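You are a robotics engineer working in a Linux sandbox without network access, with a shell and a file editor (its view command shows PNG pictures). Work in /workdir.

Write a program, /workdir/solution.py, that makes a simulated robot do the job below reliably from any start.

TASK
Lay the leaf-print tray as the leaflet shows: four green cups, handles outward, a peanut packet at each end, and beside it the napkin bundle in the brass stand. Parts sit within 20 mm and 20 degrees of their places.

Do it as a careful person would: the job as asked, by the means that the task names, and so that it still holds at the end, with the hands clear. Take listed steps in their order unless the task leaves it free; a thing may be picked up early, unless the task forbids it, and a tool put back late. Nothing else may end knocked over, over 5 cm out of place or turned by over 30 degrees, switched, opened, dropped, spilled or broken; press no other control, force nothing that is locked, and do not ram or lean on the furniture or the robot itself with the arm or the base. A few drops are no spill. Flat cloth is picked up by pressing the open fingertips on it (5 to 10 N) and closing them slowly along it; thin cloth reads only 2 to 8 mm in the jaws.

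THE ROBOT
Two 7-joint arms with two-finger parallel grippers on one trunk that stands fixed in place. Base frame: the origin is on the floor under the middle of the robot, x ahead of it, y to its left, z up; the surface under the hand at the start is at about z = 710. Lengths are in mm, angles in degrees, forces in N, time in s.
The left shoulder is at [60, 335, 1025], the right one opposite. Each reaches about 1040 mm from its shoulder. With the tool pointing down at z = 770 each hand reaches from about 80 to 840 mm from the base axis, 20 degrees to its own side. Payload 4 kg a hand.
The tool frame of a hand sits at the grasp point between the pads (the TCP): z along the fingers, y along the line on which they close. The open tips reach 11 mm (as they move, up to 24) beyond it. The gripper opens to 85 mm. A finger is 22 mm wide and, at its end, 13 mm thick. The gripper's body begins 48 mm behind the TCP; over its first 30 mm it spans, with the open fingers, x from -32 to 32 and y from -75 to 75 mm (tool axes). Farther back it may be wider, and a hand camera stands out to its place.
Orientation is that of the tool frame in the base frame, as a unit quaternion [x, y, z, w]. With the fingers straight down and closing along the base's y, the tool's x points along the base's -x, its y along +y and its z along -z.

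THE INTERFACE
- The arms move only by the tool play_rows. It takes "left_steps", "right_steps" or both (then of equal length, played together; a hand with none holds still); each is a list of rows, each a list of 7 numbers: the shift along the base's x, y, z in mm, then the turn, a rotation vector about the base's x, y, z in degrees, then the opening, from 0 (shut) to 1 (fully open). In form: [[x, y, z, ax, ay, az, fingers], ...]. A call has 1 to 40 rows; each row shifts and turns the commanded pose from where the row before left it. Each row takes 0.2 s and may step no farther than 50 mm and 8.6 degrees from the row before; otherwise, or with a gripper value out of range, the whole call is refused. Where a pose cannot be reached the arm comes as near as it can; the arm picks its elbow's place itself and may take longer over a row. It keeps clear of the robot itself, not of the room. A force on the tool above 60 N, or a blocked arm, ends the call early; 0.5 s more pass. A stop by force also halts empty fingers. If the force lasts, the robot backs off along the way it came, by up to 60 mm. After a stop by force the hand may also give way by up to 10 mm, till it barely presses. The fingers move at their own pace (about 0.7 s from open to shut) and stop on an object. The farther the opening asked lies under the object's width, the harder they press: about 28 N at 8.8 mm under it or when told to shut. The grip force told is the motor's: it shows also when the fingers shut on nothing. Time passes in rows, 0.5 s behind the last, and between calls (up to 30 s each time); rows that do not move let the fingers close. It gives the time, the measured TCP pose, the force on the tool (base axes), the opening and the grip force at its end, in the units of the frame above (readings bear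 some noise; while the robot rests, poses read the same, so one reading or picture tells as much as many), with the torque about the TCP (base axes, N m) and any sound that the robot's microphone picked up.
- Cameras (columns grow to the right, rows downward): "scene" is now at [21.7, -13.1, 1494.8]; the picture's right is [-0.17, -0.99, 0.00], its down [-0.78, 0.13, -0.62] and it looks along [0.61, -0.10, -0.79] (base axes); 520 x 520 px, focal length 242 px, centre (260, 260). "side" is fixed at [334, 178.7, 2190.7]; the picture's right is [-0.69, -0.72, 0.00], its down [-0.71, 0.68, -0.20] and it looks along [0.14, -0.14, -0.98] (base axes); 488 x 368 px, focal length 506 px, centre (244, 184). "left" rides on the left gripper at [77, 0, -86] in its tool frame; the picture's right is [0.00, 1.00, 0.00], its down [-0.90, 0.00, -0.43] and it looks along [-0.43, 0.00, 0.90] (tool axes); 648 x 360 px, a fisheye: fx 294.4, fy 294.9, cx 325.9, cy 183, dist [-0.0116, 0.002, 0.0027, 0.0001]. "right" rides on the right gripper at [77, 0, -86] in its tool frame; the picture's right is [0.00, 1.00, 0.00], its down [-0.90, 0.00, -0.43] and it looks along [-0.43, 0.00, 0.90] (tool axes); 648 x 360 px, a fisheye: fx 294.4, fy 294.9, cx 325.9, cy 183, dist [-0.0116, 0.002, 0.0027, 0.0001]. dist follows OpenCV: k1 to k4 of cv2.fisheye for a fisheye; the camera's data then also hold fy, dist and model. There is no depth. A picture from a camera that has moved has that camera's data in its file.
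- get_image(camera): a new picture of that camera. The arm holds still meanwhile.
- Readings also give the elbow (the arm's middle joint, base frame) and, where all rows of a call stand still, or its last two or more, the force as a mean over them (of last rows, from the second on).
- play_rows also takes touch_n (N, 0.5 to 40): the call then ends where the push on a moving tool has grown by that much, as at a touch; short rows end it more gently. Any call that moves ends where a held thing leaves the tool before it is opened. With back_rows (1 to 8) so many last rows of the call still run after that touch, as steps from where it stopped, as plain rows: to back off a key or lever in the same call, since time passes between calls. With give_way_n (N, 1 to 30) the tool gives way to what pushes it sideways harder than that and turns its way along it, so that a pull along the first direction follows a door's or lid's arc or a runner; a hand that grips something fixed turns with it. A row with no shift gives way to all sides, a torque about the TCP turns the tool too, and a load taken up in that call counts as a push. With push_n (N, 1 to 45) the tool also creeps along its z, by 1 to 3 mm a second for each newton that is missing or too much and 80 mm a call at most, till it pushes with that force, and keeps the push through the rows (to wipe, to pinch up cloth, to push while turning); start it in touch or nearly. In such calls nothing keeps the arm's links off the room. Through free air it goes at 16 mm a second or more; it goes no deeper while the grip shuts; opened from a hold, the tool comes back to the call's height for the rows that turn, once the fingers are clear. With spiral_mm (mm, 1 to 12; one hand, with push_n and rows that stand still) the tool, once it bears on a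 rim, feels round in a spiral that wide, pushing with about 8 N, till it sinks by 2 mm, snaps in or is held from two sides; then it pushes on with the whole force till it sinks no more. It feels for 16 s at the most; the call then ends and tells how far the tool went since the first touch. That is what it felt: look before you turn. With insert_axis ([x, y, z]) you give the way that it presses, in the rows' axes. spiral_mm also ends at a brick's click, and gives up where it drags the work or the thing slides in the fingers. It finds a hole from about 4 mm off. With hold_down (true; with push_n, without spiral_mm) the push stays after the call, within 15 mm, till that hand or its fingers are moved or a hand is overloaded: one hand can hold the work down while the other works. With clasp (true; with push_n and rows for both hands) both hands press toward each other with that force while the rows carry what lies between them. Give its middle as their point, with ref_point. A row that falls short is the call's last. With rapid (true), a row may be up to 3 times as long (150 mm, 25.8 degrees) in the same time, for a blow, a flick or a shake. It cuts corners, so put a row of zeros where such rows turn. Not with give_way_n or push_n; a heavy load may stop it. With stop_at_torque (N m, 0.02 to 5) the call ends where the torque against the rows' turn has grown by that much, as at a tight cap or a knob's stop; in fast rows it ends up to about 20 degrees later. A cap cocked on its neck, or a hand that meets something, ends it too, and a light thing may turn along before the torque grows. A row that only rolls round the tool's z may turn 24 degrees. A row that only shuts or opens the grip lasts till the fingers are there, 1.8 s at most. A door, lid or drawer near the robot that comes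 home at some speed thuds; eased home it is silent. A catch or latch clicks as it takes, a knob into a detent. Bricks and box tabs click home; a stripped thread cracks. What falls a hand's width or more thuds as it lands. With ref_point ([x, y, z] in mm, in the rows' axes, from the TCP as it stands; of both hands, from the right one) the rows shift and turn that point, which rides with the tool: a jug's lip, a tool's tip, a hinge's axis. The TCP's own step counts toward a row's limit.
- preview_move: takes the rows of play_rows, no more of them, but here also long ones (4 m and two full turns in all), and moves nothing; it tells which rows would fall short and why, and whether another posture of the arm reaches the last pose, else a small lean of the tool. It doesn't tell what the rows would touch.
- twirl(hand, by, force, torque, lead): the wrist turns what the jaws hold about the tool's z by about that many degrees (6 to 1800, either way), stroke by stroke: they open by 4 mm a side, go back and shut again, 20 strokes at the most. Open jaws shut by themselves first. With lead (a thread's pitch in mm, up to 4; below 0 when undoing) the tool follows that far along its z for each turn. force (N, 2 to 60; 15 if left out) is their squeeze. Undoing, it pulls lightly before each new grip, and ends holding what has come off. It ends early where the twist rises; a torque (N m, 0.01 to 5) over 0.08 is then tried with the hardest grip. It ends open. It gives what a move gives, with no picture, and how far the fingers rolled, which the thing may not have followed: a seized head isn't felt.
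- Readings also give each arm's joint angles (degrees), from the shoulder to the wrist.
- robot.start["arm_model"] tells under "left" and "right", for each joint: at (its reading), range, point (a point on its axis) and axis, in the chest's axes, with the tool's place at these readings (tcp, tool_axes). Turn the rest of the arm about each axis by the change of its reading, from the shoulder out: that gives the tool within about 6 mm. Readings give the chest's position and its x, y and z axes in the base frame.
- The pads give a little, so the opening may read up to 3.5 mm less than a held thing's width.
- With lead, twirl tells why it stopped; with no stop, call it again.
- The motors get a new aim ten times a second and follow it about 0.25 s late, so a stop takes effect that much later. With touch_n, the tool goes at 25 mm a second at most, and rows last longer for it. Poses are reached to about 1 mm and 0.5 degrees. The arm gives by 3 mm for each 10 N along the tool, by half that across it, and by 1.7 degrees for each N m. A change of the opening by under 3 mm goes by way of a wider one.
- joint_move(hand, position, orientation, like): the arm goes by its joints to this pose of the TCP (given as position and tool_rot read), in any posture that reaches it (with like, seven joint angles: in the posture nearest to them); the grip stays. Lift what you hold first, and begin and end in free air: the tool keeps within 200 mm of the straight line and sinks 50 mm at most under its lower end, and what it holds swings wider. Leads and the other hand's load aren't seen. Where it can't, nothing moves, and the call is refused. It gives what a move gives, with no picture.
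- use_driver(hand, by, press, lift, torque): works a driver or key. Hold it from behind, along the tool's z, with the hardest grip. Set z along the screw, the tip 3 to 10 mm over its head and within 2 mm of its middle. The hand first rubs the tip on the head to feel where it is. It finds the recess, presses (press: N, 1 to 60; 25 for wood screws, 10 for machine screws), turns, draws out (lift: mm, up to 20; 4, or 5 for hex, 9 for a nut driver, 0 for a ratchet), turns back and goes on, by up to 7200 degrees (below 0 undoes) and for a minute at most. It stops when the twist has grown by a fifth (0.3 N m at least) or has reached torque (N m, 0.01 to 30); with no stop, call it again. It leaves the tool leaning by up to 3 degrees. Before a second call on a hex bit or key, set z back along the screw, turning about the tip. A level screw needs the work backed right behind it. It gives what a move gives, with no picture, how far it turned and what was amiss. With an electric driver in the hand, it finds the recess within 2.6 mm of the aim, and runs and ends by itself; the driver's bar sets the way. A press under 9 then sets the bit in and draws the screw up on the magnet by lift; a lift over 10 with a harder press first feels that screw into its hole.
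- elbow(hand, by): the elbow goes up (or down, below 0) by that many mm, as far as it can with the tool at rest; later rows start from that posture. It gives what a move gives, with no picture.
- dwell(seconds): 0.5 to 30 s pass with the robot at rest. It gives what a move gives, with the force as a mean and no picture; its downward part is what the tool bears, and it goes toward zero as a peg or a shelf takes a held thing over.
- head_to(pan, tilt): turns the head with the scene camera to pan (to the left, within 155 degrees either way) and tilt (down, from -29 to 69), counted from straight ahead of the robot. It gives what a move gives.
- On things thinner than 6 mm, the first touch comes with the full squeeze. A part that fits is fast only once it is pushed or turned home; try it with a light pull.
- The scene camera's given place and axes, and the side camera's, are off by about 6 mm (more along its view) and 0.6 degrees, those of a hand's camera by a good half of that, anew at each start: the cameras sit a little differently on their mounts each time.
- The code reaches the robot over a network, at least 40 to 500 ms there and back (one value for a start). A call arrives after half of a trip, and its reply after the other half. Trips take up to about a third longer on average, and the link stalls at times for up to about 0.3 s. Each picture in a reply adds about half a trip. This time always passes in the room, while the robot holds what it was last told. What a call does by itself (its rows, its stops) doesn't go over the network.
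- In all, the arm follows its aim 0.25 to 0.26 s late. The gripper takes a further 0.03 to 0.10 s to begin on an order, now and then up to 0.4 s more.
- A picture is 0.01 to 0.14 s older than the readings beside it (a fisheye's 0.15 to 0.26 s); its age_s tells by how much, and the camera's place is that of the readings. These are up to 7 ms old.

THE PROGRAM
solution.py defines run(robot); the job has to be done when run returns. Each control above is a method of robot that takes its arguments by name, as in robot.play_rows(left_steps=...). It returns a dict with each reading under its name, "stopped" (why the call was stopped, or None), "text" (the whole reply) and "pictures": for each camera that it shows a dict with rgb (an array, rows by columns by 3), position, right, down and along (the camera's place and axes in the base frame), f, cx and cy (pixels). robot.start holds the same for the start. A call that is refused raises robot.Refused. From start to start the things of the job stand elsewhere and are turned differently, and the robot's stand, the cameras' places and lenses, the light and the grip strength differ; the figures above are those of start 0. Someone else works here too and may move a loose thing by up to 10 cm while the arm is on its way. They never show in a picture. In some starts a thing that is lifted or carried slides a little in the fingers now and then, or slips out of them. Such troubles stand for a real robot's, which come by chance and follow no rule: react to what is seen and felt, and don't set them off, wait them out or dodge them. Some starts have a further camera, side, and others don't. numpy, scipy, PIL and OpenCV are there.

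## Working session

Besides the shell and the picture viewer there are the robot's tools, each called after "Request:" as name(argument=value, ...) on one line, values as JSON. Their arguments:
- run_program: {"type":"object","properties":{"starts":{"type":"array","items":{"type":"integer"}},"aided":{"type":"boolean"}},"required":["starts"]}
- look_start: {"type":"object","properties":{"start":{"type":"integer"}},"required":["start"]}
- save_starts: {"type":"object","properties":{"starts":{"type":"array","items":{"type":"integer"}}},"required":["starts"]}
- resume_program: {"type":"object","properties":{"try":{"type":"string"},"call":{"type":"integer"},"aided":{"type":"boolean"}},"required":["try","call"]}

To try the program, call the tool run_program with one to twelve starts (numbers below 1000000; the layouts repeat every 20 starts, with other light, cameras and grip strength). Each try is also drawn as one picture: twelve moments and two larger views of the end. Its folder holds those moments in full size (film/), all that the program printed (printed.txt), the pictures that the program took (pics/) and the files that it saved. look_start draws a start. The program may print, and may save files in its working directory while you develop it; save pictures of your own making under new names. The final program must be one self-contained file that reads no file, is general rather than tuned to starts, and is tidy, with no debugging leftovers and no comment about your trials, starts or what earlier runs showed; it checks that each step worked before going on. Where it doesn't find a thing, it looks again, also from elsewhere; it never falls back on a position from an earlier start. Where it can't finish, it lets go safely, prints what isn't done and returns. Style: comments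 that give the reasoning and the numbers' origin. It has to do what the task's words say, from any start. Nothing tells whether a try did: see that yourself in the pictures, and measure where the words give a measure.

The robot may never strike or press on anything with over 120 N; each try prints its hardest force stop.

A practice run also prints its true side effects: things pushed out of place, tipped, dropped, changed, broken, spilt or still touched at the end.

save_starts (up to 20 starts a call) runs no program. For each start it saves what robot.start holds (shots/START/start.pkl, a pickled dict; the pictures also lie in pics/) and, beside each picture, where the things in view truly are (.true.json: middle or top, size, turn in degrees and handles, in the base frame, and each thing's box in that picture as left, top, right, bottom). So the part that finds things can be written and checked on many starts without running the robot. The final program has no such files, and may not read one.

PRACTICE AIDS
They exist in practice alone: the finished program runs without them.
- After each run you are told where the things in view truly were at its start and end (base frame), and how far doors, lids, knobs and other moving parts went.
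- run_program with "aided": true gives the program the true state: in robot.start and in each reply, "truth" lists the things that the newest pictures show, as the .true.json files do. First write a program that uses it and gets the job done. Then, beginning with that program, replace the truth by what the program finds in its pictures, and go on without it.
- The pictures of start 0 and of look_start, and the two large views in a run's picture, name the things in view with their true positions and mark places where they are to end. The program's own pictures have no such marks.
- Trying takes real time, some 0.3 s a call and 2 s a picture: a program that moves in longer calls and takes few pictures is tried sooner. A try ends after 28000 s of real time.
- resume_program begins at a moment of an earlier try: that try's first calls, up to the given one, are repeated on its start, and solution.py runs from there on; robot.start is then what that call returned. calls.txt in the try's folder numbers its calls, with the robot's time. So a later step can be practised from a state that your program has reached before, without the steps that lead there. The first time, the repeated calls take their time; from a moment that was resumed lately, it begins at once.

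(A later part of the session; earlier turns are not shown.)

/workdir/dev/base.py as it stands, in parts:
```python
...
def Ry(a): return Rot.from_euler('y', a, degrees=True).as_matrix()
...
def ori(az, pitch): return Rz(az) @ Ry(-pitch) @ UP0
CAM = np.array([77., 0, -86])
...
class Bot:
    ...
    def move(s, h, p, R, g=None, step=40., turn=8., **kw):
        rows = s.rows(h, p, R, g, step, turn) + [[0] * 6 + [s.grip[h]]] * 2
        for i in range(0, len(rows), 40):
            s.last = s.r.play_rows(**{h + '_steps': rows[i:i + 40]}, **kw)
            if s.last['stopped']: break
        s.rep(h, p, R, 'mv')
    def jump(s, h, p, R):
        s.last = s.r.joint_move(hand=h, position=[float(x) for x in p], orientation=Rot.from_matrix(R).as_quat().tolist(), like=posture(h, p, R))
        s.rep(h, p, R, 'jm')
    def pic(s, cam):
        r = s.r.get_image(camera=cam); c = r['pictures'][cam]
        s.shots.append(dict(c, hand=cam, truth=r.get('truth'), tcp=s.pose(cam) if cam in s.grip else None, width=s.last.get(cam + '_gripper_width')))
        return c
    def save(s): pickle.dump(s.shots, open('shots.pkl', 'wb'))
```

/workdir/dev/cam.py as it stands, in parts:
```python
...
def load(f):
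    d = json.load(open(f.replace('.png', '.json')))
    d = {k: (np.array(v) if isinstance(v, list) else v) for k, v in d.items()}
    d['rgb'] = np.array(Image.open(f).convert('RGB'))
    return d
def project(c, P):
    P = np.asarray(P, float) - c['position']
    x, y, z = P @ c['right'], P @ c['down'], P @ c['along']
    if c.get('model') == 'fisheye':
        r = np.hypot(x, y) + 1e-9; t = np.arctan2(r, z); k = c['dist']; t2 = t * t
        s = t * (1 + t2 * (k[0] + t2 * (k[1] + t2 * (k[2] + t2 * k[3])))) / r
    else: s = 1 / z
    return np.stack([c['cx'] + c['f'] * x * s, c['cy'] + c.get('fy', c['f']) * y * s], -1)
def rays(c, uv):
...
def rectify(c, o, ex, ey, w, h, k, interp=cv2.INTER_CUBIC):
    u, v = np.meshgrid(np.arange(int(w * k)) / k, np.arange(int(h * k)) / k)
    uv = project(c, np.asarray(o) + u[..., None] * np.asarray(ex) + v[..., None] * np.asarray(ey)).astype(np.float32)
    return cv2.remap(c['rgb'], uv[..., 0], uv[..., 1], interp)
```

Request:
run_program(starts=[0,4,7,13], aided=true)

```text
start 0: the program ran to its end; ended at 47 s after 22 calls; force stops 0; side effects: none; picture: runs/007_start0/film.png
truly, at the start (base frame, mm): green cup middle [574.0, -223.0, 750.0], turned 170.0 degrees; green cup middle [522.0, -379.0, 750.0], turned 36.0 degrees; green cup middle [406.0, -209.0, 750.0], turned -31.0 degrees; green cup middle [402.0, -393.0, 749.0], turned 31.0 degrees; peanut packet middle [451.0, 132.0, 728.0], turned 147.0 degrees; peanut packet middle [475.0, 23.0, 728.0], turned -92.0 degrees; brass napkin stand middle [475.0, -47.0, 752.0], turned 0.0 degrees; napkin bundle middle [475.0, -105.0, 770.0], turned 0.0 degrees; teaspoon middle [700.0, -525.0, 717.0], turned 5.0 degrees; snack board middle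 [475.0, -120.0, 727.0], turned -90.0 degrees; leaflet middle [856.0, 228.0, 830.0], turned -92.0 degrees; teaspoon middle [705.0, -575.0, 717.0], turned -4.0 degrees
truly, at the end (base frame, mm): green cup middle [574.0, -223.0, 750.0], turned 170.0 degrees; green cup middle [522.0, -379.0, 750.0], turned 36.0 degrees; green cup middle [406.0, -209.0, 750.0], turned -31.0 degrees; green cup middle [402.0, -393.0, 749.0], turned 31.0 degrees; peanut packet middle [451.0, 132.0, 728.0], turned 147.0 degrees; peanut packet middle [475.0, 23.0, 728.0], turned -92.0 degrees; brass napkin stand middle [475.0, -47.0, 752.0], turned 0.0 degrees; napkin bundle middle [475.0, -105.0, 770.0], turned 0.0 degrees; snack board middle [475.0, -120.0, 727.0], turned -90.0 degrees; placemat middle [758.0, -175.0, 710.0]; leaf-print serving tray middle [762.0, -172.0, 719.0], turned -88.0 degrees; paper napkin middle [682.0, 602.0, 743.0]; paper napkin middle [677.0, 611.0, 742.0]; paper napkin middle [680.0, 606.0, 741.0]; paper napkin middle [681.0, 614.0, 743.0]; snack packet middle [711.0, 527.0, 743.0], turned 89.0 degrees
jm left [ 400  480 1020] err [0.  0.3 0. ] 0.2 [-27, 4, 1, 108, -6, 59, 31] 6.4 
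jm right [ 560 -170 1030] err [0.3 0.  0. ] 0.2 [21, 15, 2, 98, 5, 43, -13] 14.2 
mv right [ 640. -143.  866.] err [ 0.5 -0.3 -1. ] 0.3 [64, 48, 48, 108, 9, 4, -61] 17.6 
mv right [ 671. -285.  844.] err [-0.7  0.6  0.8] 0.3 [-2, 54, 28, 98, 86, -72, -39] 20.6 
mv right [ 413. -326.  930.] err [ 0.8 -0.  -0. ] 0.2 [27, 5, 50, 138, 122, -33, -79] 23.4 
mv right [ 398. -225.  915.] err [-1.4  0.3 -0.6] 0.2 [16, 26, -46, 129, 67, 67, -149] 29.2 
mv right [408. -44. 930.] err [ 1.  -0.1  1.4] 0.3 [1, 26, -63, 123, 73, 42, -94] 32.0 
mv right [ 436. -127.  906.] err [-0.7  1.  -1.2] 0.4 [-43, 40, -60, 130, 129, -9, -65] 34.7 
mv right [ 528. -240.  859.] err [-0.1 -1.3  1. ] 0.4 [12, 25, 7, 122, 134, -12, -123] 37.5 
mv right [ 476. -362.  859.] err [-0.   0.5 -0.9] 0.3 [32, 24, 38, 133, 125, -7, -145] 39.9 
mv right [406. -47. 870.] err [-0.5 -0.6 -0.4] 0.5 [108, 83, 110, 128, 95, -69, -156] 46.6

start 4: the program ran to its end; ended at 41 s after 22 calls; force stops 0; side effects: none; picture: runs/007_start4/film.png
truly, at the start (base frame, mm): green cup middle [580.0, -253.0, 747.0], turned 87.0 degrees; green cup middle [564.0, -381.0, 750.0], turned 17.0 degrees; green cup middle [400.0, -247.0, 750.0], turned 81.0 degrees; green cup middle [360.0, -386.0, 746.0], turned -98.0 degrees; peanut packet middle [454.0, 72.0, 727.0], turned 35.0 degrees; peanut packet middle [465.0, -53.0, 728.0], turned -90.0 degrees; brass napkin stand middle [467.0, -123.0, 752.0], turned 2.0 degrees; napkin bundle middle [468.0, -181.0, 770.0], turned 2.0 degrees; snack board middle [469.0, -196.0, 727.0], turned -88.0 degrees; teaspoon middle [700.0, -575.0, 717.0], turned 5.0 degrees; placemat middle [757.0, -225.0, 710.0]; leaf-print serving tray middle [762.0, -222.0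, 719.0], turned -89.0 degrees; teaspoon middle [705.0, -625.0, 717.0], turned -4.0 degrees; leaflet middle [848.0, 181.0, 830.0], turned -91.0 degrees
truly, at the end (base frame, mm): green cup middle [580.0, -253.0, 747.0], turned 87.0 degrees; green cup middle [564.0, -381.0, 750.0], turned 17.0 degrees; green cup middle [400.0, -247.0, 750.0], turned 81.0 degrees; green cup middle [360.0, -386.0, 746.0], turned -98.0 degrees; peanut packet middle [454.0, 72.0, 727.0], turned 35.0 degrees; peanut packet middle [465.0, -53.0, 728.0], turned -90.0 degrees; brass napkin stand middle [467.0, -123.0, 752.0], turned 2.0 degrees; napkin bundle middle [468.0, -181.0, 770.0], turned 2.0 degrees; snack board middle [469.0, -196.0, 727.0], turned -88.0 degrees; paper napkin middle [677.0, 561.0, 742.0]; paper napkin middle [682.0, 552.0, 743.0]; paper napkin middle [681.0, 564.0, 743.0]; placemat middle [757.0, -225.0, 710.0]; leaf-print serving tray middle [762.0, -222.0, 719.0], turned -89.0 degrees; zip bag middle [690.0, 563.0, 739.0]; snack packet middle [712.0, 477.0, 743.0], turned 89.0 degrees
jm left [ 400  480 1020] err [-0.4 -0.2  0.5] 0.4 [-24, 4, 4, 108, -6, 59, 30] 6.0 
jm right [ 560 -170 1030] err [-0.1 -0.1  0.3] 0.2 [22, 15, 2, 98, 6, 43, -13] 13.1 
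mv right [ 634. -219.  866.] err [1.  1.5 2.4] 0.3 [57, 44, 48, 116, 15, -6, -59] 16.4 
mv right [ 665. -361.  844.] err [-0.3  0.2 -2.9] 0.5 [-10, 56, 29, 92, 92, -77, -40] 19.3 
mv right [ 407. -402.  930.] err [-0.5 -2.9 -1.1] 0.4 [14, 12, 58, 134, 121, -47, -62] 21.8 
mv right [ 392. -301.  915.] err [ 10.  -61.2  11.3] 42.6 [-81, 5, -72, 145, 111, -1, -98] 27.3 
mv right [ 402. -120.  930.] err [   0.2 -182.3   -0.9] 13.9 [-45, 0, -48, 145, 134, -2, -130] 30.1 
mv right [ 430. -203.  906.] err [-0.3  0.2  1.5] 0.4 [-58, 41, -62, 129, 152, -19, -77] 33.9 
mv right [ 534. -270.  856.] err [-0.5 -1.2 -2.1] 0.4 [1, 26, -2, 122, 139, -11, -124] 36.5 
mv right [ 518. -364.  859.] err [-0.1  0.6  0.6] 0.5 [31, 28, 39, 125, 134, -12, -155] 38.8 
mv right [ 398. -123.  870.] err [-1.2  1.7 -0.5] 0.1 [81, 24, 37, 139, 101, 12, -148] 41.3

start 7: the program ran to its end; ended at 44 s after 22 calls; force stops 0; side effects: none; picture: runs/007_start7/film.png
truly, at the start (base frame, mm): green cup middle [541.0, -277.0, 750.0], turned -139.0 degrees; green cup middle [553.0, -389.0, 750.0], turned -99.0 degrees; green cup middle [362.0, -221.0, 747.0], turned 67.0 degrees; green cup middle [391.0, -374.0, 750.0], turned -85.0 degrees; peanut packet middle [499.0, 147.0, 727.0], turned 46.0 degrees; peanut packet middle [466.0, 37.0, 728.0], turned 86.0 degrees; brass napkin stand middle [443.0, -48.0, 752.0], turned 12.0 degrees; napkin bundle middle [470.0, -108.0, 770.0], turned 1.0 degrees; snack board middle [470.0, -123.0, 727.0], turned -89.0 degrees; leaflet middle [813.0, 228.0, 830.0], turned -92.0 degrees; placemat middle [757.0, -175.0, 710.0]; leaf-print serving tray middle [762.0, -172.0, 719.0], turned -89.0 degrees; teaspoon middle [700.0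, -525.0, 717.0], turned 5.0 degrees; teaspoon middle [705.0, -575.0, 717.0], turned -4.0 degrees
truly, at the end (base frame, mm): green cup middle [541.0, -277.0, 750.0], turned -139.0 degrees; green cup middle [553.0, -389.0, 750.0], turned -99.0 degrees; green cup middle [362.0, -221.0, 747.0], turned 67.0 degrees; green cup middle [391.0, -374.0, 750.0], turned -85.0 degrees; peanut packet middle [499.0, 147.0, 727.0], turned 46.0 degrees; peanut packet middle [466.0, 37.0, 728.0], turned 86.0 degrees; brass napkin stand middle [443.0, -48.0, 752.0], turned 12.0 degrees; napkin bundle middle [470.0, -108.0, 770.0], turned 1.0 degrees; snack board middle [470.0, -123.0, 727.0], turned -89.0 degrees; paper napkin middle [682.0, 602.0, 743.0]; paper napkin middle [677.0, 611.0, 742.0]; paper napkin middle [680.0, 606.0, 741.0]; paper napkin middle [681.0, 614.0, 743.0]; snack packet middle [712.0, 527.0, 743.0], turned 89.0 degrees; zip bag middle [690.0, 613.0, 739.0]; snack packet middle [712.0, 526.0, 724.0], turned 90.0 degrees
jm left [ 400  480 1020] err [-0.2  0.   0.2] 0.2 [-24, 4, 4, 108, -6, 59, 31] 6.5 
jm right [ 560 -170 1030] err [-0.3  0.4  0.1] 0.1 [20, 15, -1, 98, 7, 43, -14] 15.3 
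mv right [ 635. -146.  866.] err [ 0.7 -0.5 -0.4] 0.4 [64, 48, 48, 110, 8, 2, -60] 18.8 
mv right [ 666. -288.  844.] err [-0.1  0.  -0.4] 0.3 [-2, 54, 29, 99, 86, -73, -38] 22.0 
mv right [ 408. -329.  930.] err [ 0.8 -1.4  0.4] 0.2 [26, 5, 50, 138, 122, -33, -78] 24.9 
mv right [ 393. -228.  915.] err [ 11.8 -76.7  12.6] 54.1 [38, -1, 41, 146, 119, -8, -104] 27.0 
mv right [403. -47. 930.] err [   2.7 -198.8   -1.4] 5.3 [42, 0, 30, 144, 173, -4, -170] 29.8 
mv right [ 431. -130.  906.] err [ -25.3 -114.5   23. ] 56.0 [42, 0, 29, 144, 170, -4, -168] 31.1 
mv right [ 495. -294.  859.] err [ 0.8 -0.8  0. ] 0.2 [0, 22, 3, 129, 119, -12, -100] 34.8 
mv right [ 507. -372.  859.] err [-1.2  0.7  0.1] 0.2 [32, 27, 42, 128, 122, -13, -142] 37.1 
mv right [374. -48. 870.] err [0.4 1.1 0.9] 0.1 [108, 96, 124, 131, 94, -87, -157] 43.8

start 13: the program ran to its end; ended at 41 s after 22 calls; force stops 0; side effects: none; picture: runs/007_start13/film.png
truly, at the start (base frame, mm): green cup middle [697.0, -63.0, 750.0], turned 37.0 degrees; green cup middle [711.0, -160.0, 750.0], turned 5.0 degrees; green cup middle [549.0, -72.0, 750.0], turned -66.0 degrees; green cup middle [508.0, -230.0, 744.0], turned -170.0 degrees; peanut packet middle [645.0, 295.0, 724.0], turned -162.0 degrees; peanut packet middle [615.0, 156.0, 728.0], turned -90.0 degrees; brass napkin stand middle [617.0, 86.0, 752.0], turned 2.0 degrees; napkin bundle middle [618.0, 29.0, 770.0], turned 2.0 degrees; snack board middle [619.0, 14.0, 727.0], turned -88.0 degrees
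truly, at the end (base frame, mm): green cup middle [697.0, -63.0, 750.0], turned 37.0 degrees; green cup middle [711.0, -160.0, 750.0], turned 5.0 degrees; green cup middle [549.0, -72.0, 750.0], turned -66.0 degrees; green cup middle [508.0, -230.0, 744.0], turned -170.0 degrees; peanut packet middle [645.0, 295.0, 724.0], turned -162.0 degrees; peanut packet middle [615.0, 156.0, 728.0], turned -90.0 degrees; brass napkin stand middle [617.0, 86.0, 752.0], turned 2.0 degrees; napkin bundle middle [618.0, 29.0, 770.0], turned 2.0 degrees; snack board middle [619.0, 14.0, 727.0], turned -88.0 degrees; placemat middle [907.0, -25.0, 710.0]; leaf-print serving tray middle [912.0, -22.0, 719.0], turned -89.0 degrees
jm left [ 400  480 1020] err [-0.1 -0.2  0.5] 0.3 [-31, 5, -4, 108, -5, 59, 30] 6.8 
jm right [ 560 -170 1030] err [-0.4  0.3  0.2] 0.3 [19, 15, -1, 98, 7, 43, -14] 15.4 
mv right [784.  -9. 866.] err [ 0.7  0.7 -0.2] 0.4 [48, 61, 28, 60, 20, 34, -69] 19.7 
mv right [ 815. -151.  844.] err [ 0.  -1.  -0.1] 0.5 [-1, 62, 3, 69, 100, -47, -66] 23.0 
mv right [ 557. -192.  930.] err [-0.3  0.8  1.8] 0.3 [38, 22, 38, 116, 122, -30, -108] 25.8 
mv right [542. -91. 915.] err [  4.3 -25.1   2.4] 18.2 [86, 85, 114, 108, 101, -73, -176] 28.8 
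mv right [552.  90. 930.] err [ 0.1 -1.9  0.4] 0.2 [85, 76, 106, 90, 90, -80, -152] 31.3 
mv right [580.   7. 906.] err [-0.4  1.1 -0.1] 0.4 [60, 71, 90, 103, 66, -102, -71] 34.2 
mv right [651. -80. 859.] err [ 0.4 -0.3  0.6] 0.2 [63, 77, 96, 92, 84, -80, -129] 36.9 
mv right [ 665. -143.  859.] err [-0.6 -0.4 -0.4] 0.3 [63, 82, 102, 87, 95, -77, -174] 39.2 
mv right [548.  86. 870.] err [ 41.2 -81.4  -4.5] 7.8 [82, 86, 107, 93, 92, -75, -176] 41.1
```

```bash
cd /workdir; ls runs/007_start0; python3 - <<'EOF'
import pickle
from PIL import Image
W=Image.new('RGB',(648*3,360*4))
for r,st in enumerate([0,4,7,13]):
    S=pickle.load(open(f'runs/007_start{st}/shots.pkl','rb'))
    for c,i in enumerate([0,[1,3,2,5][r],[7,9,8,9][r]]):
        W.paste(Image.fromarray(S[i]['rgb']),(c*648,r*360))
W.save('tmp/a.png')
EOF
```

```text
calls.txt
film
film.png
pics
printed.txt
shots.pkl
solution.py
```

View /workdir/tmp/a.png

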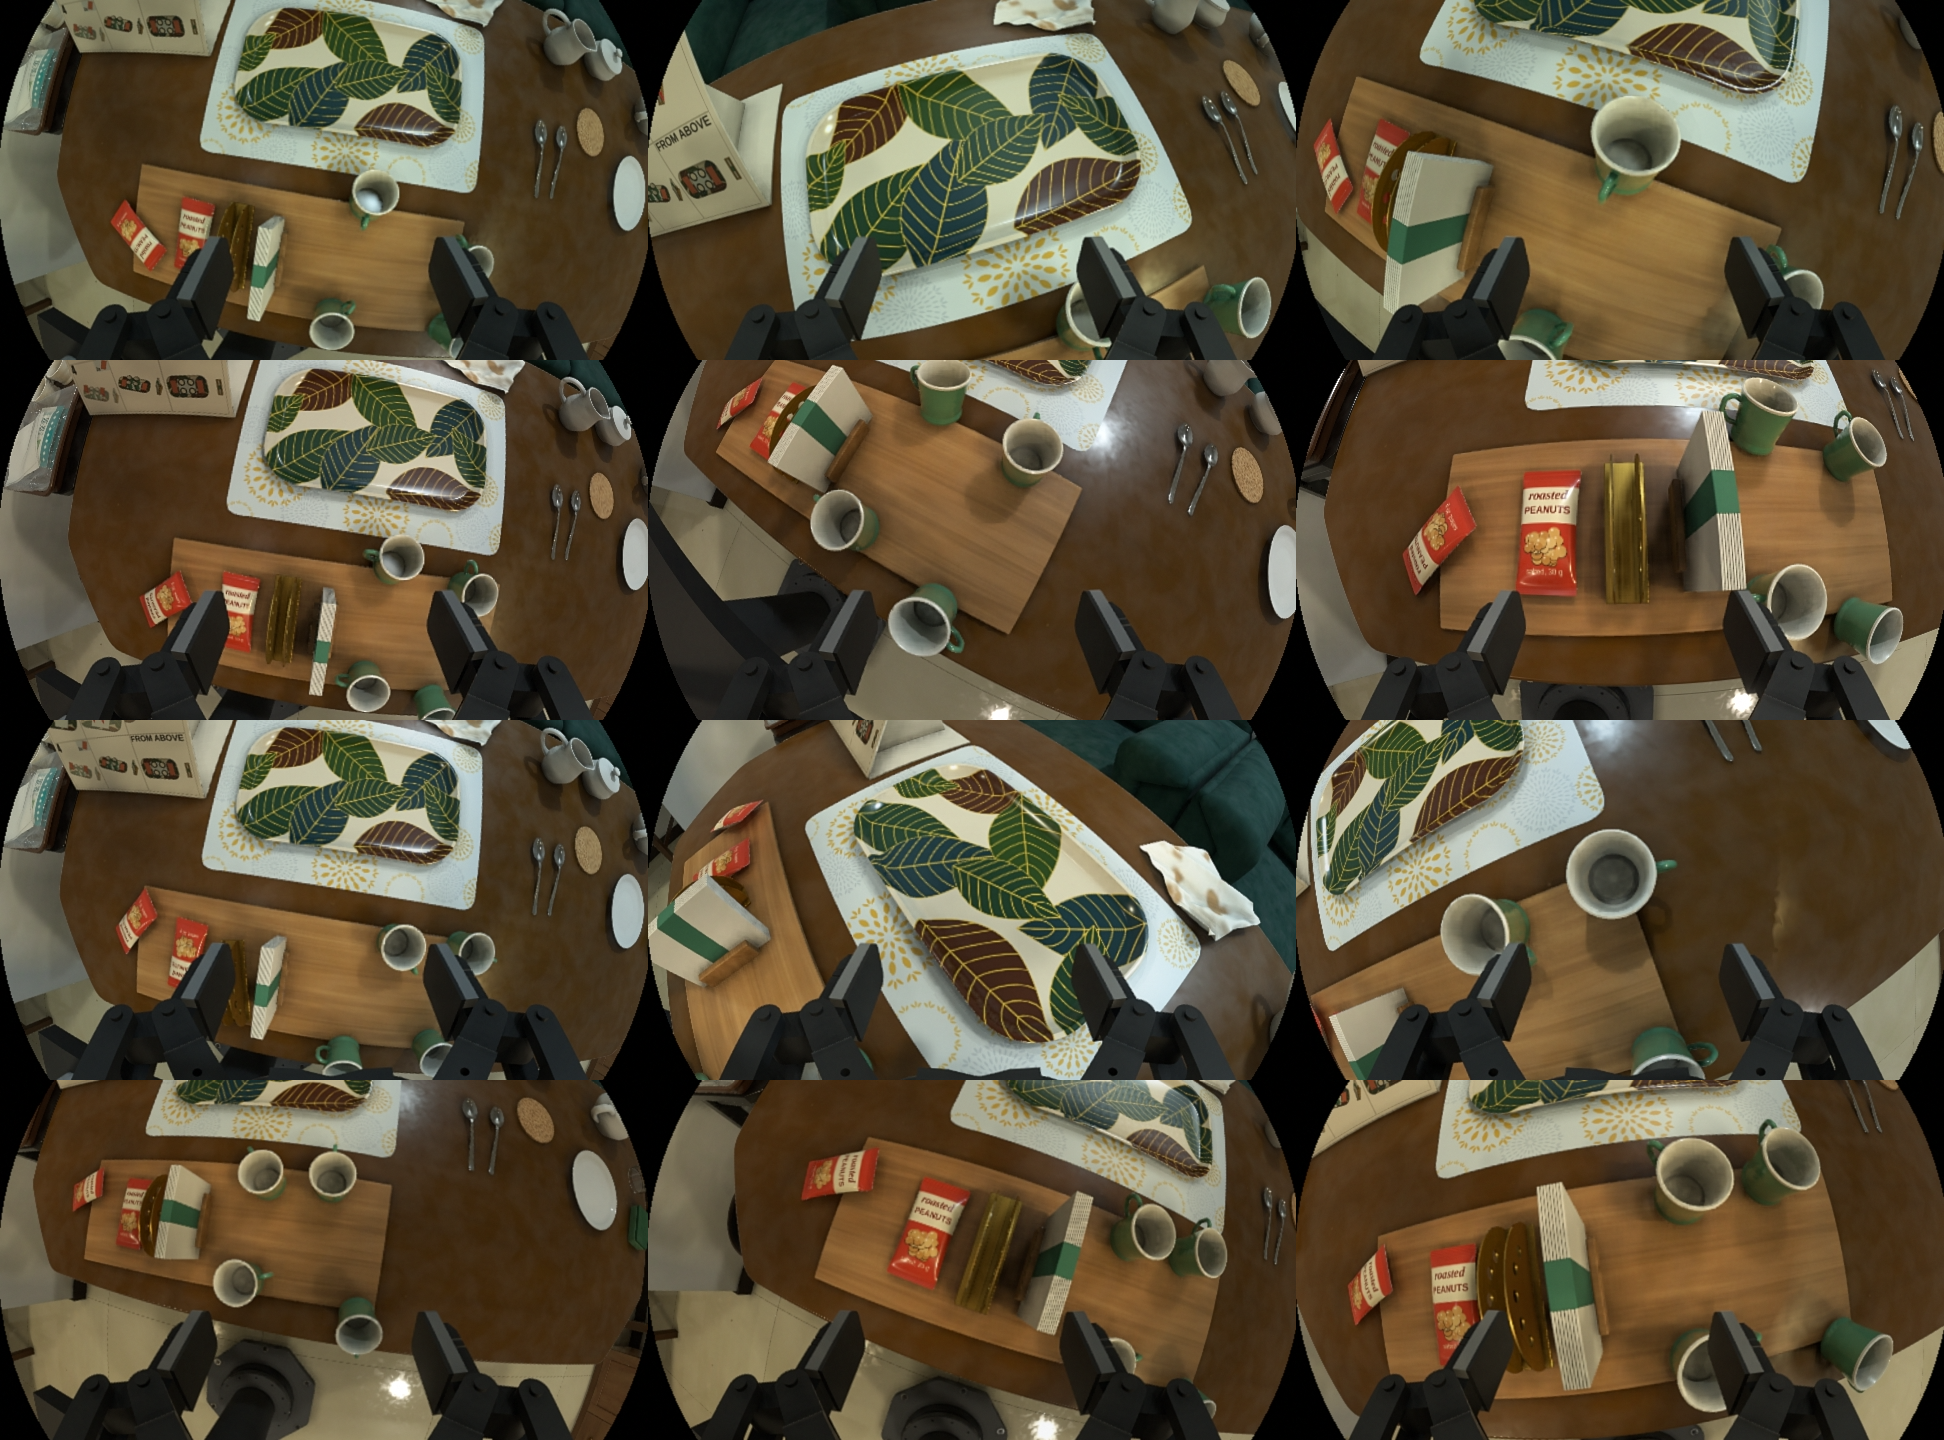

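```bash
cd /workdir; cat >> dev/cam.py <<'EOF'
from scipy.spatial.transform import Rotation as Rot
from scipy.optimize import least_squares
def corrected(c, x):
    A = np.array([c['right'], c['down'], c['along']]).T
    B = A @ Rot.from_rotvec(x[3:], degrees=True).as_matrix()
    return dict(c, position=c['position'] + A @ x[:3], right=B[:, 0], down=B[:, 1], along=B[:, 2])
def free(uv):
    u, v = uv[..., 0], uv[..., 1]
    return (u > 5) & (u < 643) & (v > 5) & (v < 355) & (np.hypot(u - 326, v - 183) < 310) & ~((v > 215) & (abs(u - 326) > 70)) & (v < 335)
def calibrate(cs, centre, z=712):
    o = np.array([centre[0] - 200, centre[1] - 260, z]); k = 1.2
    im = [cv2.cvtColor(rectify(c, o, (1, 0, 0), (0, 1, 0), 400, 520, k), cv2.COLOR_RGB2GRAY) for c in cs]
    im = [cv2.normalize(cv2.GaussianBlur(np.log(i + 10.), (0, 0), 1) - cv2.GaussianBlur(np.log(i + 10.), (0, 0), 6), None, 0, 255, cv2.NORM_MINMAX).astype(np.uint8) for i in im]
    W = lambda p: o + np.c_[p.reshape(-1, 2) / k, np.zeros(len(p))]
    p0 = cv2.goodFeaturesToTrack(im[0], 500, .03, 8)
    ok = np.ones(len(p0), bool); uv = []
    for c, i in zip(cs, im):
        p, st, _ = cv2.calcOpticalFlowPyrLK(im[0], i, p0, None, winSize=(21, 21), maxLevel=2)
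        q, _, _ = cv2.calcOpticalFlowPyrLK(i, im[0], p, None, winSize=(21, 21), maxLevel=2)
        uv.append(project(c, W(p)))
        ok &= (st.ravel() > 0) & (np.linalg.norm(q - p0, axis=2).ravel() < .3) & (np.linalg.norm(p - p0, axis=2).ravel() < 14) & free(uv[-1])
    uv = [u[ok] for u in uv]
    def res(x, pts=False):
        cc = [corrected(c, x) for c in cs]
        M = [np.eye(3) - d[:, :, None] * d[:, None] for d in (rays(c, u) for c, u in zip(cc, uv))]
        X = np.linalg.solve(sum(M), sum(m @ c['position'] for m, c in zip(M, cc))[..., None])[..., 0]
        if pts: return X
        return np.r_[np.concatenate([project(c, X) - u for c, u in zip(cc, uv)]).ravel(), x[:3] / 10, x[3:]]
    r = least_squares(res, np.zeros(6), loss='cauchy', f_scale=.3)
    return r.x, ok.sum(), np.median(abs(res(np.zeros(6)))), np.median(abs(r.fun)), res(r.x, True)
EOF
python3 - <<'EOF'
import sys; sys.path.insert(0,'dev')
from cam import *
import pickle
np.set_printoptions(precision=2,suppress=True)
for st,t in [(0,(762,-172)),(4,(762,-222)),(7,(762,-172)),(13,(912,-22))]:
    S=pickle.load(open(f'runs/007_start{st}/shots.pkl','rb'))
    for idx in ([1,2],[1,2,0]):
        x,n,a,b,X=calibrate([S[i] for i in idx],t)
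        inn=(abs(X[:,0]-t[0])<60)&(abs(X[:,1]-t[1])<120)
        print(st,idx,x,n,round(a,2),round(b,2),'floor z',np.median(X[inn,2]).round(1), 'mat z',np.median(X[(abs(X[:,0]-t[0])>105),2]).round(1))
EOF
```

```text
0 [1, 2] [-2.07 -0.26 -0.07  0.21 -0.11  0.02] 163 1.01 0.05 floor z 713.4 mat z 714.6
0 [1, 2, 0] [-2.93 -1.07  4.78  0.1   0.05  0.14] 139 0.58 0.06 floor z 713.0 mat z nan
4 [1, 2] [-1.15  0.46 -0.35  0.05  0.2  -0.09] 175 0.05 0.03 floor z 715.9 mat z 716.6
4 [1, 2, 0] [-1.34  0.57  4.42  0.03  0.22 -0.05] 149 0.22 0.05 floor z 714.7 mat z 718.9
7 [1, 2] [-0.38 -0.05 -0.03  0.13 -0.14  0.06] 142 0.42 0.04 floor z 720.4 mat z 720.8
7 [1, 2, 0] [-0.86  2.91 -3.21  0.1  -0.18 -0.18] 126 0.34 0.04 floor z 714.9 mat z nan
13 [1, 2] [ 5.06  0.69 -0.13 -0.07  0.33 -0.04] 182 2.29 0.03 floor z 714.5 mat z 714.1
13 [1, 2, 0] [ 5.4  -0.8   1.21 -0.05  0.28  0.12] 17 1.47 0.08 floor z 717.5 mat z 714.5
numpy/_core/fromnumeric.py:3860: RuntimeWarning: Mean of empty slice.
  return _methods._mean(a, axis=axis, dtype=dtype,
numpy/_core/_methods.py:144: RuntimeWarning: invalid value encountered in scalar divide
  ret = ret.dtype.type(ret / rcount)
```

```bash
cd /workdir; cat > dev/e4.py <<'EOF'
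def run(robot):
    b = Bot(robot)
    def settle(): b.last = robot.dwell(seconds=1)
    DOWN = np.diag([-1., 1, -1])
    # end views from the robot's side, camera under the hand
    R = Ry(-50) @ DOWN
    b.move('left', (520, 300, 990), DOWN)
    b.move('right', (520, -289, 960), R)
    for cam in [(345, -289, 800), (380, -55, 810), (380, 3, 800), (470, 83, 800)]:
        p = np.array(cam) - R @ CAM
        b.move('right', p + [0, 0, 130], R); b.move('right', p, R); settle(); b.pic('right'); b.move('right', p + [0, 0, 130], R)
    b.jump('right', (560, -170, 1030), ori(10, 25))
    b.jump('left', (400, 480, 1020), ori(0, 10))
    tray = np.array([862, -122, 714.])
    for p, az, pitch in [((720, -122, 930), 10, 50), ((650, -200, 950), 85, 20), ((640, -100, 950), -70, 15), ((680, -200, 960), 30, 25)]:
        b.jump('right', p, ori(az, pitch)); settle(); b.pic('right')
    R = ori(-90, 105)
    b.jump('right', (450, -150, 1000), ori(90, 0))
    b.jump('left', np.array([450, 80, 1060]) - ori(-90, 90) @ CAM, ori(-90, 90)); settle()
    for g in (1, .68, .3):
        b.move('right', (450, -150, 1000), ori(90, 0), g); settle(); b.pic('left'); b.pic('right')
    b.move('right', (450, -150, 1000), ori(0, 0), .68); settle(); b.pic('left')
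    b.move('right', (450, -250, 900), ori(0, 0), .68); settle(); b.pic('left')
    b.save()
EOF
cat dev/base.py dev/e4.py > solution.py
```

```text
(no output)
```

Request:
run_program(starts=[14], aided=true)

```text
start 14: the program ran to its end; ended at 122 s after 57 calls; force stops 0; side effects: none; picture: runs/008_start14/film.png
truly, at the start (base frame, mm): green cup middle [680.0, -129.0, 748.0], turned 135.0 degrees; green cup middle [668.0, -333.0, 750.0], turned -46.0 degrees; green cup middle [508.0, -131.0, 750.0], turned -132.0 degrees; green cup middle [487.0, -289.0, 750.0], turned -93.0 degrees; peanut packet middle [662.0, 211.0, 723.0], turned -80.0 degrees; peanut packet middle [645.0, 83.0, 728.0], turned -93.0 degrees; brass napkin stand middle [575.0, 3.0, 752.0], turned 0.0 degrees; napkin bundle middle [575.0, -55.0, 770.0], turned 0.0 degrees; snack board middle [575.0, -70.0, 727.0], turned -90.0 degrees
truly, at the end (base frame, mm): green cup middle [680.0, -129.0, 748.0], turned 135.0 degrees; green cup middle [668.0, -333.0, 750.0], turned -46.0 degrees; green cup middle [508.0, -131.0, 750.0], turned -132.0 degrees; green cup middle [487.0, -289.0, 750.0], turned -93.0 degrees; peanut packet middle [662.0, 211.0, 723.0], turned -80.0 degrees; peanut packet middle [645.0, 83.0, 728.0], turned -93.0 degrees; brass napkin stand middle [575.0, 3.0, 752.0], turned 0.0 degrees; napkin bundle middle [575.0, -55.0, 770.0], turned 0.0 degrees; snack board middle [575.0, -70.0, 727.0], turned -90.0 degrees
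mv left [520 300 990] err [-0.5  0.8  0.2] 0.0 [-16, 26, -30, 87, 13, 70, 164] 1.7 
mv right [ 520 -289  960] err [-0.4  0.1  0.9] 0.3 [-28, 16, -45, 140, 138, 30, 36] 5.8 
mv right [ 460. -289.  934.] err [33.2 -0.3 15.6] 0.3 [-32, 18, -54, 145, 136, 37, 36] 6.9 
mv right [ 460. -289.  804.] err [ 33.7  -0.5 144.7] 0.3 [-36, 22, -60, 145, 133, 40, 41] 8.1 
mv right [ 460. -289.  934.] err [32.5  0.  14.4] 0.3 [-43, 29, -73, 145, 125, 49, 50] 11.8 
mv right [495. -55. 944.] err [-1.9  1.1 -0.8] 0.3 [12, 40, -61, 122, 100, 74, 48] 14.2 
mv right [495. -55. 814.] err [1.5 0.3 0.1] 0.3 [20, 59, -49, 126, 118, 81, 30] 16.2 
mv right [495. -55. 944.] err [-0.2  0.4 -0.1] 0.1 [12, 40, -61, 122, 100, 73, 48] 20.5 
mv right [495.   3. 934.] err [-0.4 -0.8 -0.3] 0.3 [21, 45, -59, 114, 99, 77, 50] 22.1 
mv right [495.   3. 804.] err [ 0.8  0.  -0.2] 0.4 [27, 62, -48, 117, 115, 81, 33] 24.2 
mv right [495.   3. 934.] err [ 0.6 -0.1  0.5] 0.1 [21, 45, -58, 114, 99, 77, 50] 28.5 
mv right [585.  83. 934.] err [-0.2 -0.6 -0.4] 0.1 [25, 54, -55, 91, 101, 75, 66] 30.5 
mv right [585.  83. 804.] err [-0.6  0.2 -0. ] 0.2 [28, 66, -48, 94, 113, 73, 52] 32.5 
mv right [585.  83. 934.] err [-0.4 -0.6  0.3] 0.2 [25, 53, -54, 91, 100, 74, 66] 36.8 
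jm right [ 560 -170 1030] err [ 0.4  0.5 -0.4] 0.2 [19, 15, -2, 98, 7, 43, -15] 42.5 
jm left [ 400  480 1020] err [-0.2  0.5  0.1] 0.3 [-25, 4, 3, 108, -6, 59, 30] 50.2 
jm right [ 720 -122  930] err [ 0.  -0.3 -0.3] 0.3 [22, 36, 2, 102, -46, -10, 38] 54.0 
jm right [ 650 -200  950] err [-0.2 -0.2  0.4] 0.3 [1, 42, -2, 66, -20, 70, 89] 61.4 
jm right [ 640 -100  950] err [-0.3  0.   0. ] 0.3 [30, 50, 2, 49, 13, 84, -100] 74.2 
jm right [ 680 -200  960] err [ 0.3 -0.2  0.2] 0.3 [6, 33, -1, 83, -13, 42, 31] 84.0 
jm right [ 450 -150 1000] err [-0.4 -0.4  0. ] 0.2 [23, 19, -3, 92, 1, 69, 64] 88.9 
jm left [450.  -6. 983.] err [0.1 0.2 0.1] 0.2 [4, 51, 1, 117, 86, -90, -12] 97.4 
mv right [ 450 -150 1000] err [0.  0.  0.1] 0.3 [22, 19, -3, 92, 1, 69, 65] 100.5 
mv right [ 450 -150 1000] err [0.  0.1 0. ] 0.2 [23, 19, -3, 92, 1, 69, 64] 104.7 
mv right [ 450 -150 1000] err [0.  0.1 0.1] 0.2 [23, 19, -3, 92, 1, 69, 64] 108.8 
mv right [ 450 -150 1000] err [ 0.  -0.3  0.2] 0.2 [36, 19, 15, 93, -5, 69, -19] 115.1 
mv right [ 450 -250  900] err [-0.3 -0.4  0.1] 0.3 [24, 22, 16, 109, -8, 49, -3] 119.3
```

```bash
cd /workdir; cat >> dev/cam.py <<'EOF'
def gridded(c, o, ex, ey, ur, vr, k, step=10, gamma=.55):
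    """Rectified onto the plane o + u ex + v ey (v upward), with a labelled grid."""
    ex, ey = np.array(ex, float), np.array(ey, float)
    a = rectify(c, np.array(o) + ur[0] * ex + vr[1] * ey, ex, -ey, ur[1] - ur[0], vr[1] - vr[0], k)
    a = np.ascontiguousarray((np.clip(a / np.percentile(a, 99), 0, 1) ** gamma * 255).astype(np.uint8))
    for u in range(ur[0], ur[1], step):
        for v in range(vr[0], vr[1] + 1, step):
            cv2.circle(a, (int((u - ur[0]) * k), int((vr[1] - v) * k)), 1, (255, 0, 255) if u and v else (0, 255, 255), -1)
            if u == ur[0] and v % 20 == 0: cv2.putText(a, str(v), (4, int((vr[1] - v) * k) + 4), 0, .4, (255, 255, 0))
        if u % 20 == 0: cv2.putText(a, str(u), (int((u - ur[0]) * k) - 8, a.shape[0] - 4), 0, .4, (255, 255, 0))
    return a
def sheet(ims, cols, f='tmp/a.png'):
    h, w = max(i.shape[0] for i in ims), max(i.shape[1] for i in ims)
    W = np.zeros((h * -(-len(ims) // cols), w * cols, 3), np.uint8)
    for n, i in enumerate(ims): W[n // cols * h:n // cols * h + i.shape[0], n % cols * w:n % cols * w + i.shape[1]] = i
    Image.fromarray(W).save(f)
EOF
python3 - <<'EOF'
import sys; sys.path.insert(0,'dev')
from cam import *
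import pickle
np.set_printoptions(precision=2,suppress=True)
S=pickle.load(open('runs/008_start14/shots.pkl','rb'))
t=(862,-122)
for idx in ([4,5,6],[4,5,7],[4,6,7],[4,5,6,7]):
    x,n,a,b,X=calibrate([S[i] for i in idx],t)
    inn=(abs(X[:,0]-t[0])<60)&(abs(X[:,1]-t[1])<120)
    print(idx,x,n,round(a,2),round(b,2),'floor z',np.median(X[inn,2]).round(1))
pickle.dump(x,open('tmp/x14.pkl','wb'))
ims=[]
for i in (8,10,12):
    p,R=450,0
    ims.append(gridded(S[i],(450,-150,1000),(-1,0,0),(0,0,1),(-90,90),(-40,130),3))
ims.append(gridded(S[14],(450,-150,1000),(-1,0,0),(0,0,1),(-130,50),(-40,130),3))
ims.append(gridded(S[15],(450,-250,900),(-1,0,0),(0,0,1),(-160,80),(0,260),2))
ims.append(S[13]['rgb'][:,54:594])
sheet(ims,3)
EOF
```

```text
[4, 5, 6] [ 1.86 -1.46  4.21 -0.15 -0.03  0.  ] 204 0.72 0.04 floor z 716.5
[4, 5, 7] [ 1.46 -1.62  3.97 -0.23  0.   -0.11] 152 0.45 0.06 floor z 717.6
[4, 6, 7] [ 2.07 -1.05  4.78 -0.1  -0.05  0.1 ] 139 0.7 0.06 floor z 714.0
[4, 5, 6, 7] [ 1.77 -1.41  4.38 -0.14 -0.02  0.01] 135 0.68 0.06 floor z 716.1
```

View /workdir/tmp/a.png

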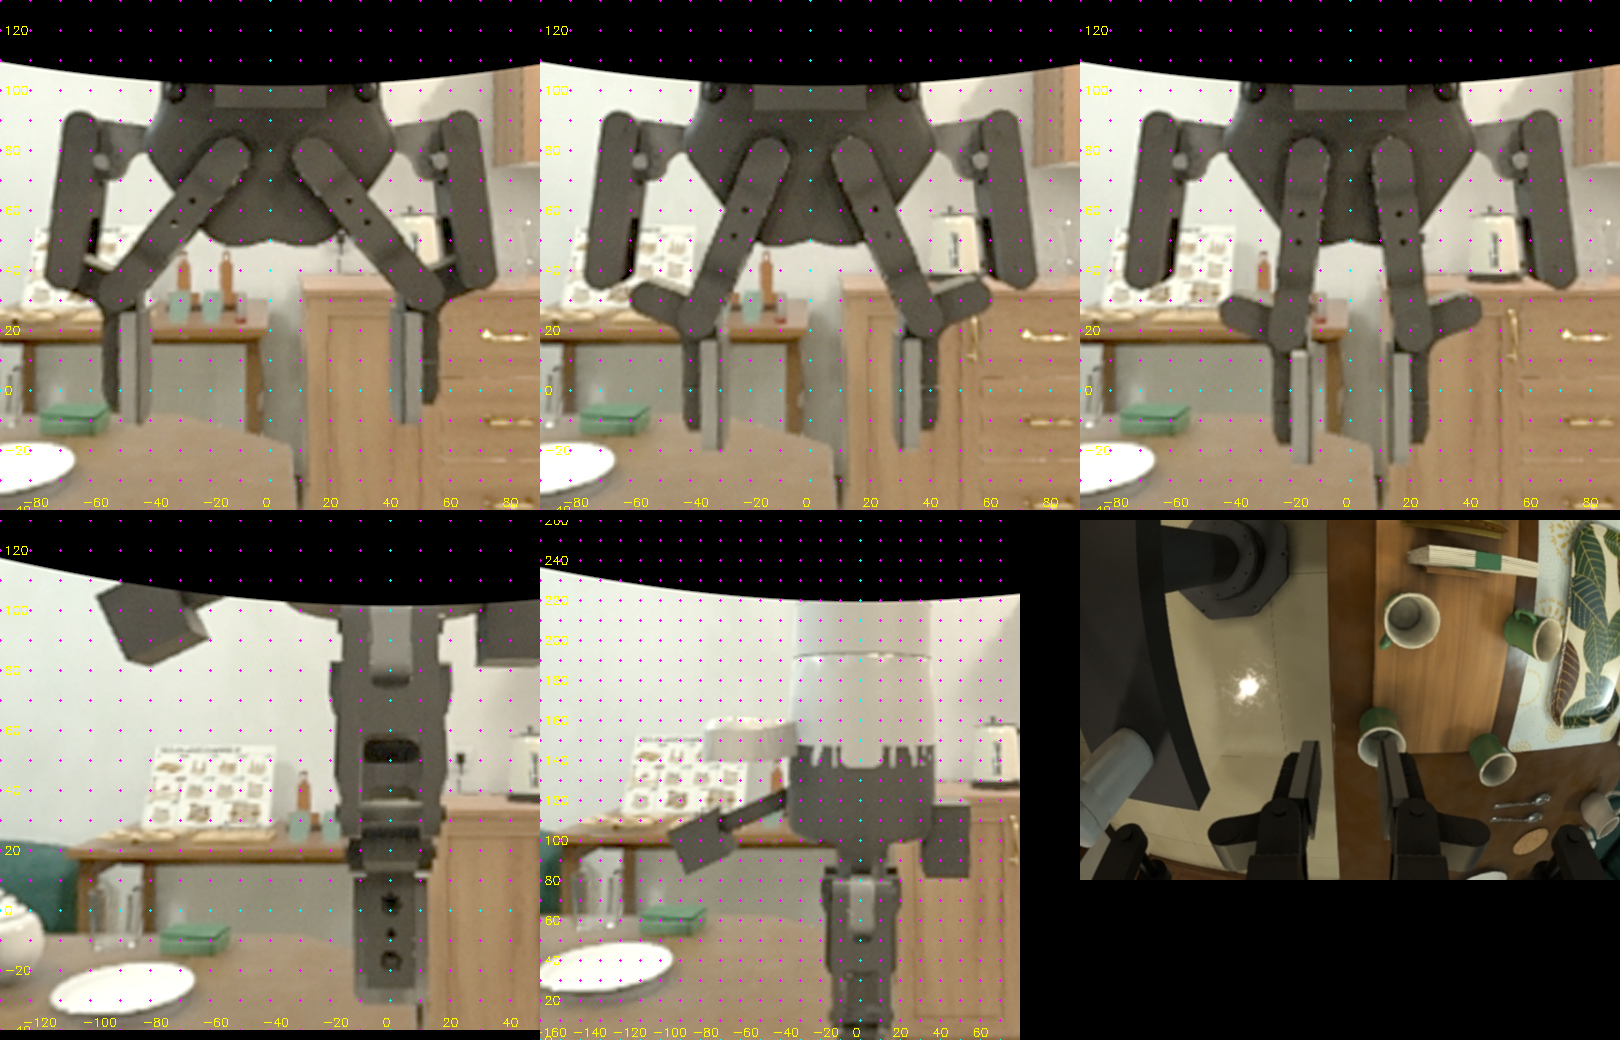

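```bash
cd /workdir; python3 - <<'EOF'
import sys; sys.path.insert(0,'dev')
from cam import *
import pickle
S=pickle.load(open('runs/008_start14/shots.pkl','rb')); x=pickle.load(open('tmp/x14.pkl','rb'))
S=[corrected(c,x) for c in S[:8]]
ims=[]
ims.append(gridded(S[2],(575,3,718),(0,-1,0),(0,0,1),(-40,90),(-10,110),4))
ims.append(gridded(S[2],(575-66,3,718),(0,-1,0),(0,0,1),(-40,90),(-10,110),4))
ims.append(gridded(S[1],(575-40,-55,718),(0,-1,0),(0,0,1),(-40,90),(-10,110),4))
c=np.array([508,-131,718])-10*np.array([np.cos(np.radians(-132)),np.sin(np.radians(-132)),0])
d=c-S[1]['position']; d[2]=0; d/=np.linalg.norm(d)
ims.append(gridded(S[1],c,(d[1],-d[0],0),(0,0,1),(-60,70),(-10,110),4))
c=np.array([487.5,-279,718])
ims.append(gridded(S[0],c,(0,-1,0),(0,0,1),(-60,70),(-10,110),4))
import glob
c=load('runs/005_start1/pics/056_left.png')
ims.append(gridded(c,(449,-42+11,718),(-1,0,0),(0,0,1),(-70,70),(-10,110),3.7))
sheet(ims,3)
EOF
```

```text
(no output)
```

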